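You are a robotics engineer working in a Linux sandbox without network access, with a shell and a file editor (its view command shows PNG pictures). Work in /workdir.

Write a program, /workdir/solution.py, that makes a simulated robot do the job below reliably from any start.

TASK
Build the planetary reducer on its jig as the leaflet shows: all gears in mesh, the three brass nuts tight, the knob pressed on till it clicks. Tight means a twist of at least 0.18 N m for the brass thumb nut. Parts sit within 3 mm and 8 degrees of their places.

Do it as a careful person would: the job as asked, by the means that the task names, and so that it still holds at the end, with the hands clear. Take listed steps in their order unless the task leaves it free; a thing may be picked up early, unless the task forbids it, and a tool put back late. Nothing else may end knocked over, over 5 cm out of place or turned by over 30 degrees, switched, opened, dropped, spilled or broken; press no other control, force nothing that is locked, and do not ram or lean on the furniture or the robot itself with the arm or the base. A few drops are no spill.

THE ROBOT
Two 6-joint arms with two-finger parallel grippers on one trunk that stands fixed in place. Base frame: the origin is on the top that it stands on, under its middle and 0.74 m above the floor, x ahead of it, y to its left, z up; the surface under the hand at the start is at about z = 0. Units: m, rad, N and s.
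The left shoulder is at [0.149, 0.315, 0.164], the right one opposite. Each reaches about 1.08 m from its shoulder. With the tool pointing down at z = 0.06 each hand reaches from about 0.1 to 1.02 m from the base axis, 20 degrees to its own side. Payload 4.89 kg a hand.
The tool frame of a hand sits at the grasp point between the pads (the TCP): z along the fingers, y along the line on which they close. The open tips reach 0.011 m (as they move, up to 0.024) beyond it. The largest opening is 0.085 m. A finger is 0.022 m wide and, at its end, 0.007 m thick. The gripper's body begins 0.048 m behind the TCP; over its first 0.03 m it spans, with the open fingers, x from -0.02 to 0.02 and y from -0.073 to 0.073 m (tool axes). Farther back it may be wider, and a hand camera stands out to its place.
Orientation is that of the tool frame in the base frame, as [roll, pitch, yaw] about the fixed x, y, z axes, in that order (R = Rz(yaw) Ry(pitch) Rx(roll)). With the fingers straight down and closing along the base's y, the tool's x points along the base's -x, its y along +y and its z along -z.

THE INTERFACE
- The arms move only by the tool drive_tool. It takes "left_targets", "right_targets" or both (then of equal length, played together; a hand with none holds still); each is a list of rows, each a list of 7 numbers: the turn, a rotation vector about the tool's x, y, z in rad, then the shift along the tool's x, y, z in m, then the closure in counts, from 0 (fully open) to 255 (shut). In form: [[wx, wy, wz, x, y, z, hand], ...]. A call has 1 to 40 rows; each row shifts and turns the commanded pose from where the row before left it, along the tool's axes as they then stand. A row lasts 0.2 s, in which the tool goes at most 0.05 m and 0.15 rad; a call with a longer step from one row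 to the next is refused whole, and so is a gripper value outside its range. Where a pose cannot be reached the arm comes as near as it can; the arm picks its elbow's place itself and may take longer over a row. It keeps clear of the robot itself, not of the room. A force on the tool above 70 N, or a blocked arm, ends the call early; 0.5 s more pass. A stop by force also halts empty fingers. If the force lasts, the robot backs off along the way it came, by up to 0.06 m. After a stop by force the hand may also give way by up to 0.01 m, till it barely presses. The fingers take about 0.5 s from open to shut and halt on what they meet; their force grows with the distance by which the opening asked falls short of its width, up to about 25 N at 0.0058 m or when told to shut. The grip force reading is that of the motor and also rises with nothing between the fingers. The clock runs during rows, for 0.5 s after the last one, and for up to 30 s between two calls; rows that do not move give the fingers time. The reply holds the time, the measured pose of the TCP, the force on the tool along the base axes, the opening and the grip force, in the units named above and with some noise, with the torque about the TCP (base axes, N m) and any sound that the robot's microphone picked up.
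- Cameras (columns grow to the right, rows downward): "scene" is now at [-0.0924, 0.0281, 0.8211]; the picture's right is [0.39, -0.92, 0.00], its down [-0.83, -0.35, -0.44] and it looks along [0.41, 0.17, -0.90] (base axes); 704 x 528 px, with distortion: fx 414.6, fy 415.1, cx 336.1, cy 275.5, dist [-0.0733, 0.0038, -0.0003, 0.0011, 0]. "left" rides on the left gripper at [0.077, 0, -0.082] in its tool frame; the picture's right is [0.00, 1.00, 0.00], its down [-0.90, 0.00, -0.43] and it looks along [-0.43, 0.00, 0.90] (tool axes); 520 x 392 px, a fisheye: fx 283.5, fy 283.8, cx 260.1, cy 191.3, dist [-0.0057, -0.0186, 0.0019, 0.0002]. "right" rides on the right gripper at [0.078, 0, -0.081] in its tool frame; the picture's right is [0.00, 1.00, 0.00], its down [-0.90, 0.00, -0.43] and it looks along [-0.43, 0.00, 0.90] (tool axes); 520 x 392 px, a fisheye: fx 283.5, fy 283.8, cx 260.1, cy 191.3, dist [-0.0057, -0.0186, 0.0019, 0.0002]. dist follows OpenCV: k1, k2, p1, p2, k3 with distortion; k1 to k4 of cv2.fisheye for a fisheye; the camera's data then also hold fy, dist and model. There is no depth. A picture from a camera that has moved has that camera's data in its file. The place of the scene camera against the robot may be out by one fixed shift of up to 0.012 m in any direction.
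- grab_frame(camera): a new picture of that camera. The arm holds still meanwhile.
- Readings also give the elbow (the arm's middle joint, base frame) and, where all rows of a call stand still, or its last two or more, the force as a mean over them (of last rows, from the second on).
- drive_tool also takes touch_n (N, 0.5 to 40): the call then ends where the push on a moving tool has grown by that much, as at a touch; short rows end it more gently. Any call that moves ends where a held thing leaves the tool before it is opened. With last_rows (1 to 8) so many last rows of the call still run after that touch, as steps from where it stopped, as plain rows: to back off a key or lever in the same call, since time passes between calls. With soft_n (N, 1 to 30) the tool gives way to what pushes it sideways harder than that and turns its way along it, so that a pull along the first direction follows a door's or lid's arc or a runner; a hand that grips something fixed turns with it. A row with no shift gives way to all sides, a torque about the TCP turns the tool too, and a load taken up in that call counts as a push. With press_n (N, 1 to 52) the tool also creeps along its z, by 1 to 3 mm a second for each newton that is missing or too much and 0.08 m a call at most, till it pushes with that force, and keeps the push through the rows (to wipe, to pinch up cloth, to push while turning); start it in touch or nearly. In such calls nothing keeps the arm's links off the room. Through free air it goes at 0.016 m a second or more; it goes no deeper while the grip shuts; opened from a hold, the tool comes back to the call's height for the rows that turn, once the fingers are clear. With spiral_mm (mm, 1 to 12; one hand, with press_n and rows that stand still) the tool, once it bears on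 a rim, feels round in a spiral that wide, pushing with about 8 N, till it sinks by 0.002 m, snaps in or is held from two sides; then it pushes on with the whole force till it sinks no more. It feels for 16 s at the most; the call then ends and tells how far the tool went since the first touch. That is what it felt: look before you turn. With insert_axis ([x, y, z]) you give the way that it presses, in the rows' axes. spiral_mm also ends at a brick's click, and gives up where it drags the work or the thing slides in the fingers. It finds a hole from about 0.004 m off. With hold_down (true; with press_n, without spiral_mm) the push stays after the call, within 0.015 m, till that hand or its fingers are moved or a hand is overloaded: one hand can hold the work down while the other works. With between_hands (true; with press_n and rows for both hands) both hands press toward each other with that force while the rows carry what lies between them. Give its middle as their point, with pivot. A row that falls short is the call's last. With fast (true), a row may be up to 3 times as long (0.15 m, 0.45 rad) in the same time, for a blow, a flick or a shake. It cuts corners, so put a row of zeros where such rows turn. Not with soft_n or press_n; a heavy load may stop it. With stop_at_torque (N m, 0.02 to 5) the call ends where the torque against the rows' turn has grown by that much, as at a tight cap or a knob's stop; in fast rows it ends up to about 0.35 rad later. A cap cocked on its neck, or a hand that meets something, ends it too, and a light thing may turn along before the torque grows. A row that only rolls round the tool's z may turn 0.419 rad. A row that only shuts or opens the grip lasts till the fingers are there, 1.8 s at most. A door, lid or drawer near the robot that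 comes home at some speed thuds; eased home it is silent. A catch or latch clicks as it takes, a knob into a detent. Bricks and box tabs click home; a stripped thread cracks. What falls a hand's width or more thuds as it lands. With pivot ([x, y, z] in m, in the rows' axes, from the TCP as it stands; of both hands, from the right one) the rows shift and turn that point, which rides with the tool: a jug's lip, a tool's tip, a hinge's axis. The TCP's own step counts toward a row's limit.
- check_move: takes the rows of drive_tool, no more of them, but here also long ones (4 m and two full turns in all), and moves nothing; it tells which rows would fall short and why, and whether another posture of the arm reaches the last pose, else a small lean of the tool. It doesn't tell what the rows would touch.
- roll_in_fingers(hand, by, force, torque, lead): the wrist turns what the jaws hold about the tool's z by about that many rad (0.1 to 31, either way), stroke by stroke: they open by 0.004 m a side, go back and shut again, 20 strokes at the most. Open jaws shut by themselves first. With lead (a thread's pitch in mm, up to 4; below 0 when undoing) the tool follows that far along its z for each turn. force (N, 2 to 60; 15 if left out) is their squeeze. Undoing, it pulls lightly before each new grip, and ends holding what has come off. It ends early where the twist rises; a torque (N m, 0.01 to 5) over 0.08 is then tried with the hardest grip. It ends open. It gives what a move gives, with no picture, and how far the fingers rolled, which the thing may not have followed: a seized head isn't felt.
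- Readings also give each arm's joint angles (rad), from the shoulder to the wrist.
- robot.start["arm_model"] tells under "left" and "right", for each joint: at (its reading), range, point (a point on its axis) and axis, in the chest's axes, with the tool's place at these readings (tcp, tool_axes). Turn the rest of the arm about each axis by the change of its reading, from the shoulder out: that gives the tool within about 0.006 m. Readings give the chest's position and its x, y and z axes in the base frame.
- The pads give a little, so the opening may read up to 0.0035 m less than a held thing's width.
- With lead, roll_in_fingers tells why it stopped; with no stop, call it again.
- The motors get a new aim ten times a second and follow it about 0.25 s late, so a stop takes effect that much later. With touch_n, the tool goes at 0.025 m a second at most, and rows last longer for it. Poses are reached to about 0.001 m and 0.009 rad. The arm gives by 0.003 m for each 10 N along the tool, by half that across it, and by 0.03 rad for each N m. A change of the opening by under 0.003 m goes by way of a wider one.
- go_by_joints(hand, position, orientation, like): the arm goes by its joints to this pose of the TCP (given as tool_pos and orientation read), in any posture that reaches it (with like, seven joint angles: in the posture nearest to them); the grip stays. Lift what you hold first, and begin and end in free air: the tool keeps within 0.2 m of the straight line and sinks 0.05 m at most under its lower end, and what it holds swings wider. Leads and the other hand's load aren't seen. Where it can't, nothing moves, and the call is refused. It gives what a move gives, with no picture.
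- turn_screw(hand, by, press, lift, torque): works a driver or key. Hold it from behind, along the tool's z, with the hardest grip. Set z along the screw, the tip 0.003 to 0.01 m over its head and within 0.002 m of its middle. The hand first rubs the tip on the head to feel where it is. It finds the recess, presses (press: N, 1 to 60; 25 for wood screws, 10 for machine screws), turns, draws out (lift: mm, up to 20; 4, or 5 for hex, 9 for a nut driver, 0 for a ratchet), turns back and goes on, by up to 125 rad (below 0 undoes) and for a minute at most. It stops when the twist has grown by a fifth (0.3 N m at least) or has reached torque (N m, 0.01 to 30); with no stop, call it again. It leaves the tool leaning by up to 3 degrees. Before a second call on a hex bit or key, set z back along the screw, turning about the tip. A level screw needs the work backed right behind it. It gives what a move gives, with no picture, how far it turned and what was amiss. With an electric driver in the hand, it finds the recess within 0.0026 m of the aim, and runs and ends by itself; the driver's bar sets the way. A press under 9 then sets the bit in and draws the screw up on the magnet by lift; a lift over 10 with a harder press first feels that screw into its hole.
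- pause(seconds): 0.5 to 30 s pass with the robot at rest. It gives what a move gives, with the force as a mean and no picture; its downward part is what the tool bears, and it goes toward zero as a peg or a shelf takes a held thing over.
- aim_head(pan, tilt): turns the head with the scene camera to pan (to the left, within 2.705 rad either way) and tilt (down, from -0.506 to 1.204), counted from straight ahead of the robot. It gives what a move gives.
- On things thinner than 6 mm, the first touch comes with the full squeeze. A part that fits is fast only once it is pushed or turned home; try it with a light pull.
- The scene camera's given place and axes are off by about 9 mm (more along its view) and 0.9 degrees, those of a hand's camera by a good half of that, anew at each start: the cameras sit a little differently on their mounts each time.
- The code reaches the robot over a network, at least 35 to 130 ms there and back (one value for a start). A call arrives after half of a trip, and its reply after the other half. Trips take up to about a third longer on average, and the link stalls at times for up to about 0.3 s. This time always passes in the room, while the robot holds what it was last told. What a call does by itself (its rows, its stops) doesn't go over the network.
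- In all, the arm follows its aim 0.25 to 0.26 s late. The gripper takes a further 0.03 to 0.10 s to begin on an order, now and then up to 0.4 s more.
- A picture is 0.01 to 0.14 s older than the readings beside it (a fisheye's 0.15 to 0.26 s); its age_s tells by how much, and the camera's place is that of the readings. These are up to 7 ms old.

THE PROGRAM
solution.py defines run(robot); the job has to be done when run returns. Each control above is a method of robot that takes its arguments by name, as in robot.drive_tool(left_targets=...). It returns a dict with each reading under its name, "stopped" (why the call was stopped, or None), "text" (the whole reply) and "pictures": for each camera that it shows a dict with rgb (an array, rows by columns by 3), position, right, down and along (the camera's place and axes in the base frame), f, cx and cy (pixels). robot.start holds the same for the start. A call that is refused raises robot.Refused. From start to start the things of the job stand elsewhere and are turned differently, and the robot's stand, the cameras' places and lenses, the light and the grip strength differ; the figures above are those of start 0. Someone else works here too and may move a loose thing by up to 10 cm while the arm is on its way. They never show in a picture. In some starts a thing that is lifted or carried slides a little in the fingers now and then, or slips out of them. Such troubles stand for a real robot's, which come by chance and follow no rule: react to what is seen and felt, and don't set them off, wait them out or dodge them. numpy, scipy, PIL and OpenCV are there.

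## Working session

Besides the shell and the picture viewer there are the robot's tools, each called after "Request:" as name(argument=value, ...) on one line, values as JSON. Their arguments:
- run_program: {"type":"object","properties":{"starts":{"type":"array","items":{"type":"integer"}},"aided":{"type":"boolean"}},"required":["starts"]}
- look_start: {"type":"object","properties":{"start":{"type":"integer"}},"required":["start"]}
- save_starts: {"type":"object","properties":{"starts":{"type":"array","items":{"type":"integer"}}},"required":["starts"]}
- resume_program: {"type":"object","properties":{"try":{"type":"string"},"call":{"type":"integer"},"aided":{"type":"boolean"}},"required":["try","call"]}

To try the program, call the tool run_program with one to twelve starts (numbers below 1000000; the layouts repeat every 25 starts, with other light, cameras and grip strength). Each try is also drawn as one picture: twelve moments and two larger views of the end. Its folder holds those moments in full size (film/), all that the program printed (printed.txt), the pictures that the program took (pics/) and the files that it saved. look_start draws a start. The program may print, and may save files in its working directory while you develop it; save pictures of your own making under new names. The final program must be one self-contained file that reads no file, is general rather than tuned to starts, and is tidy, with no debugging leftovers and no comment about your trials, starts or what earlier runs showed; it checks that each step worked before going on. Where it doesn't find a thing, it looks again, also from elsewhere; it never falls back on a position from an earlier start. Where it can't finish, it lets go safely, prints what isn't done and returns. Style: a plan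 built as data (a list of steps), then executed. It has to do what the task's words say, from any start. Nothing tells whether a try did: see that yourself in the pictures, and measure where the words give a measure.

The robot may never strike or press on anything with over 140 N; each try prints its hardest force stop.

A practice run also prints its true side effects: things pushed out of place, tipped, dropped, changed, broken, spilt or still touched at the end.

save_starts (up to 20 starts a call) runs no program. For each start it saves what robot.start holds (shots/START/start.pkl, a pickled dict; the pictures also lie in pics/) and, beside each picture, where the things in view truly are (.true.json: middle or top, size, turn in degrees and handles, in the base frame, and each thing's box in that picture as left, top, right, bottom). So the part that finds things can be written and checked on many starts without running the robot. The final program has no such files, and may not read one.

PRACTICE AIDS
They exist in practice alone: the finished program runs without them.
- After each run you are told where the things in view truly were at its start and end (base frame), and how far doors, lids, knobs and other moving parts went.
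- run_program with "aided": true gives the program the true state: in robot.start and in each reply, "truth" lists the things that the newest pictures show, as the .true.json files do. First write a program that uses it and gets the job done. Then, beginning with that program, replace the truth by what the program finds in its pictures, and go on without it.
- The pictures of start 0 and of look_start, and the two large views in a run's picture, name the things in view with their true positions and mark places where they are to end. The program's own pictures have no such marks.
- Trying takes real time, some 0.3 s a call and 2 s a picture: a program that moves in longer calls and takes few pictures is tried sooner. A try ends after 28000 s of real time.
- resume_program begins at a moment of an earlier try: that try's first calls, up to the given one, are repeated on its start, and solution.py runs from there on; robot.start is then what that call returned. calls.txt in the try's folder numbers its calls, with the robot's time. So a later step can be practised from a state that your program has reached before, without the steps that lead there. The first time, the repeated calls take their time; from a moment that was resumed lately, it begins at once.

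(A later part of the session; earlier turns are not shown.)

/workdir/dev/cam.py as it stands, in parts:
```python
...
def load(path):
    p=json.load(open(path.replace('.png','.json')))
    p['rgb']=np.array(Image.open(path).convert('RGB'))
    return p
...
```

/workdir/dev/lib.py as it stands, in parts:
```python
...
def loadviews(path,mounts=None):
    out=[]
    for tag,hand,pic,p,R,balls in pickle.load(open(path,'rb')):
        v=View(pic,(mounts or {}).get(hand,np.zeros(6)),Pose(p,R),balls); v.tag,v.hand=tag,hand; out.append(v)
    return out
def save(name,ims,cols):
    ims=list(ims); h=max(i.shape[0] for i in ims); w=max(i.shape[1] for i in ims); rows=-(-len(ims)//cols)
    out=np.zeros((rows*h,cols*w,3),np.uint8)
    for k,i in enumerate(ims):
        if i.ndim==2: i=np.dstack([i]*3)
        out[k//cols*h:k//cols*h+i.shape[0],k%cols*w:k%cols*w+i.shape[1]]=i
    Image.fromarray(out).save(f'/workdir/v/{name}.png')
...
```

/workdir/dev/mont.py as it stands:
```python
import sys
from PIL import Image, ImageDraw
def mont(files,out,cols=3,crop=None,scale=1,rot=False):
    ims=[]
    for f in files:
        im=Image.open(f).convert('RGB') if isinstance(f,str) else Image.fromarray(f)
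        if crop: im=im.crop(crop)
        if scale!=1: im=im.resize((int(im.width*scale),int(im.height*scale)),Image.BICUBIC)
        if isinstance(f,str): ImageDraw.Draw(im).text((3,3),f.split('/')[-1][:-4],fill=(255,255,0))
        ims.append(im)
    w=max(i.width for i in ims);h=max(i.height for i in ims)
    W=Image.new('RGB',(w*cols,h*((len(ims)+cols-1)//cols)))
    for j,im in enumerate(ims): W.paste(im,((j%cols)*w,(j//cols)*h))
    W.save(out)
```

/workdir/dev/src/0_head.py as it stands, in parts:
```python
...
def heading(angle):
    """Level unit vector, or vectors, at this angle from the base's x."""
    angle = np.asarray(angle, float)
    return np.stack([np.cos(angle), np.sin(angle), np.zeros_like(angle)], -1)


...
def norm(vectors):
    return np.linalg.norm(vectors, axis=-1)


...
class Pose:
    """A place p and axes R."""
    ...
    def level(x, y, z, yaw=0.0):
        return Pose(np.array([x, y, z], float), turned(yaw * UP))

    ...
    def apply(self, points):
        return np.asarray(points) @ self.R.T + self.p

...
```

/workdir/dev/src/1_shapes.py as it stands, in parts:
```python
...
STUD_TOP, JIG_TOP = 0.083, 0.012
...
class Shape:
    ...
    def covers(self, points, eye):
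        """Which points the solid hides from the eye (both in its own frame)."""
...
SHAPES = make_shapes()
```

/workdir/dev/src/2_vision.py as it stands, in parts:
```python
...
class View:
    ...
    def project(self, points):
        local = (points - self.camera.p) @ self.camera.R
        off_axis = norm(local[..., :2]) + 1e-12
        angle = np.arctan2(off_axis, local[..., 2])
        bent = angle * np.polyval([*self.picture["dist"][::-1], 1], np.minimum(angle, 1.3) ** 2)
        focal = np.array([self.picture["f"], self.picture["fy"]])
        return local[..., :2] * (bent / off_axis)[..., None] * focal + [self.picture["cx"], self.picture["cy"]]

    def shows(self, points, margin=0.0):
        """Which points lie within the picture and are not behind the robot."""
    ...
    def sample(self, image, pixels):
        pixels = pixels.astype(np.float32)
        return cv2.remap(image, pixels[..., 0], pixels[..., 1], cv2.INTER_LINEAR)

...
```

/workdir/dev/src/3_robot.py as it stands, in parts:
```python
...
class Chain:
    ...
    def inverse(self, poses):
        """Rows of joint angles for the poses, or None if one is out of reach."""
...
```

```bash
cd /workdir/dev && cat >> lib.py <<'EOF'
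NAMES={'bearing housing':'housing','ball bearing':'bearing','output carrier':'output carrier','middle carrier':'middle carrier','sun gear':'sun','reducer cover':'cover','ring gear':'ring','planet gear':'planet','input knob':'knob','brass thumb nut':'nut'}
def truth(k):
    T={}
    for f in glob.glob(f'/workdir/shots/{k}/pics/*.true.json'):
        for t in json.load(open(f))['things']:
            c=np.array(t.get('centre') or t.get('top')); T[(t['name'],tuple(np.round(c,3)))]=t
    return T
EOF
python3 - <<'EOF'
from lib import *
T=truth(0); print(list(T.values())[0]); print({n for n,_ in T})
F={}
for k in range(12):
    vs=loadviews(f'/workdir/runs/008_start{k}/views.pkl'); T=truth(k)
    for v in vs[2:]:
        im=cv2.GaussianBlur(v.rgb,(0,0),0.8)+4
        a,b,g=np.log(im[...,0]/im[...,1]),np.log(im[...,2]/im[...,1]),np.log(im[...,1])
        ok=((a+b<-0.2)&(im[...,1]>25)); ok[230:]=False
        H,xe,ye=np.histogram2d(a[ok],b[ok],bins=100,range=[[-1,0.5],[-1,0.5]]); H=cv2.GaussianBlur(H,(0,0),1); i,j=np.unravel_index(H.argmax(),H.shape)
        m=ok&(np.hypot(a-xe[i]-.0075,b-ye[j]-.0075)<0.06)
        f=np.dstack([a-np.median(a[m]),b-np.median(b[m]),g-np.median(g[m])]).astype(np.float32)
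        isb=(norm(f[...,:2])<0.08).astype(np.float32)
        for (n,c),t in T.items():
            kind=NAMES.get(n); 
            if not kind: continue
            S=SHAPES[kind]; yaw=np.radians(t['yaw']+90); c=np.array(c); c[2]=0
            if S.radius>0.05: c=c-0.008*heading(yaw)
            if not v.shows(np.array([c]),0.12)[0] or norm((v.camera.p-c)[:2])>0.3: continue
            if kind=='output carrier' and k in(9,10): continue
            g2=np.arange(-0.06,0.06,0.0015); P=np.array([(x,y,0) for x in g2 for y in g2]); pose=Pose.level(*c,yaw)
            cov=S.covers(P+[0,0,1e-4],pose.inverse().apply(v.camera.p)); Q=pose.apply(P[cov])
            best=max(((-(v.sample(isb,v.project(Q+[x,y,0])[None])).mean(),x,y) for x in np.arange(-.015,.016,.003) for y in np.arange(-.015,.016,.003)),key=lambda r:r[0]-norm(np.array(r[1:]))*0.5)
            val=v.sample(f,v.project(Q+[best[1],best[2],0])[None])[0]
            F.setdefault(kind,[]).append(np.r_[np.median(val,0),-best[0]])
for kind,r in F.items():
    r=np.array(r); print(kind,len(r),' '.join(str(np.round(np.percentile(r[:,i],[3,50,97]),2)) for i in range(4)))
EOF
```

```text
{'name': 'bearing housing', 'centre': [0.434, 0.38, 0.009], 'size': [0.106, 0.104, 0.017], 'yaw': -76.0, 'tilt': 0, 'foot_top_z': [0.0, 0.017], 'box': [114, 83, 180, 150]}
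{'output carrier', 'planet gear', 'middle carrier', 'input knob', 'ball bearing', 'brass thumb nut', 'bearing housing', 'reducer cover', 'sun gear', 'ring gear'}
housing 41 [0.16 0.18 0.19] [0.06 0.07 0.09] [-0.23  0.    0.23] [0.   0.04 0.14]
bearing 43 [0.25 0.35 0.45] [0.   0.06 0.1 ] [-0.96 -0.64  0.07] [0.01 0.09 0.17]
output carrier 33 [0.   0.16 0.2 ] [0.   0.1  0.15] [-2.11 -1.68  0.  ] [0.02 0.13 0.24]
ring 51 [0.12 0.14 0.15] [0.09 0.13 0.14] [-0.98 -0.68 -0.55] [0.05 0.09 0.16]
planet 257 [0.58 0.75 0.79] [-0.71 -0.57 -0.21] [-0.7  -0.4  -0.04] [0.   0.   0.01]
middle carrier 33 [-0.69 -0.61 -0.39] [-0.55 -0.5  -0.34] [-0.33 -0.16  0.01] [0.01 0.02 0.04]
sun 45 [0.26 0.4  0.43] [-0.89 -0.79 -0.41] [-0.92 -0.63  0.05] [0.   0.01 0.02]
cover 32 [0.31 0.34 0.35] [-1.94 -1.49 -0.88] [0.06 0.18 0.38] [0. 0. 0.]
knob 46 [0.   0.14 0.17] [0.   0.07 0.11] [-1.37 -1.14  0.  ] [0.17 0.3  0.4 ]
nut 39 [0.33 0.4  0.43] [-0.94 -0.85 -0.68] [-0.59 -0.39  0.4 ] [0.   0.   0.01]
```

```bash
cd /workdir/dev && cat > src/3a_spotting.py <<'EOF'


# ---------------------------------------------------------------- spotting parts by colour

# Bounds on the logarithms of red / green, blue / green and green, each against the bench's.
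COLOURS = {
    "bench": ((-0.11, 0.085), (-0.11, 0.09), (-0.9, 0.9)),
    "dark": ((0.06, 0.27), (-0.05, 0.25), (-4.0, -0.35)),
    "black": ((-0.15, 0.3), (-0.15, 0.3), (-4.0, -0.75)),
    "grey": ((0.09, 0.3), (-0.03, 0.2), (-0.9, 0.9)),
    "reddish": ((0.12, 1.5), (-0.15, 0.25), (-2.5, 0.9)),
    "orange": ((0.52, 1.5), (-1.2, -0.1), (-2.0, 0.6)),
    "brass": ((0.15, 0.52), (-1.5, -0.35), (-2.0, 0.9)),
    "yellow": ((0.15, 0.45), (-4.0, -0.7), (-0.6, 0.9)),
    "green": ((-2.0, -0.25), (-1.5, -0.2), (-1.5, 0.6)),
}
# Colour, inner and outer radius and height of the face that each kind turns up; large kinds first.
FACES = {
    "jig": ("dark", 0.016, 0.064, JIG_TOP),
    "cover": ("yellow", 0.007, 0.044, 0.006),
    "housing": ("grey", 0.010, 0.044, 0.015),
    "ring": ("dark", 0.035, 0.044, 0.017),
    "middle carrier": ("green", 0.005, 0.0295, 0.017),
    "output carrier": ("black", 0.005, 0.0295, 0.025),
    "knob": ("black", 0.0, 0.015, 0.015),
    "bearing": ("reddish", 0.008, 0.016, 0.011),
    "planet": ("orange", 0.005, 0.0125, 0.010),
    "nut": ("brass", 0.004, 0.013, 0.012),
}
EOF
cat > /tmp/t.py <<'EOF'
import sys; sys.path.insert(0,'/workdir/dev')
from lib import *
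def feats(v):
    logs=np.log(cv2.GaussianBlur(v.rgb,(0,0),0.8)+4); f=np.dstack([logs[...,0]-logs[...,1],logs[...,2]-logs[...,1],logs[...,1]])
    s=f[:230:2,::2].reshape(-1,3); s=s[(s[:,0]+s[:,1]<-0.2)&(s[:,2]>3.3)]
    H,xe,ye=np.histogram2d(s[:,0],s[:,1],bins=100,range=[[-1,0.5],[-1,0.5]]); H=cv2.GaussianBlur(H,(0,0),1); i,j=np.unravel_index(H.argmax(),H.shape)
    return f-np.median(s[norm(s[:,:2]-[xe[i],ye[j]])<0.06],0)
pal={'bench':(0,90,0),'dark':(90,90,160),'black':(0,0,255),'grey':(220,220,220),'reddish':(255,0,0),'orange':(255,130,0),'brass':(150,130,0),'yellow':(255,255,0),'green':(0,255,0)}
ims=[]
for k,i in ((0,8),(3,8),(4,7),(10,2),(5,3),(9,8)):
    v=loadviews(f'/workdir/runs/008_start{k}/views.pkl')[i]; f=feats(v); o=np.zeros(f.shape,np.uint8)
    for n in ['reddish','grey','dark','black','orange','brass','yellow','green','bench']:
        b=np.array(COLOURS[n]); o[((f>b[:,0])&(f<b[:,1])).all(-1)]=pal[n]
    ims.append(o[:330])
save('a',ims,3)
EOF
python3 /tmp/t.py
```

```text
(no output)
```

View /workdir/v/a.png

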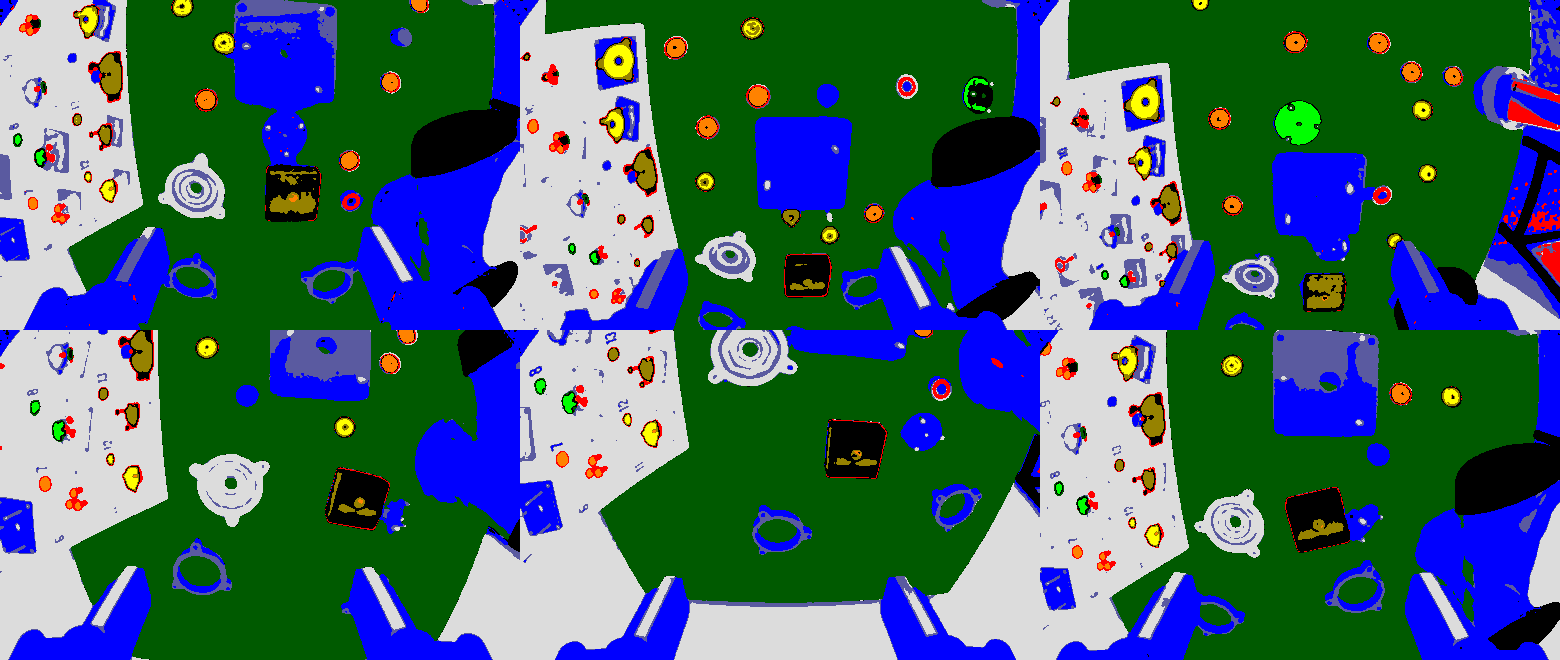

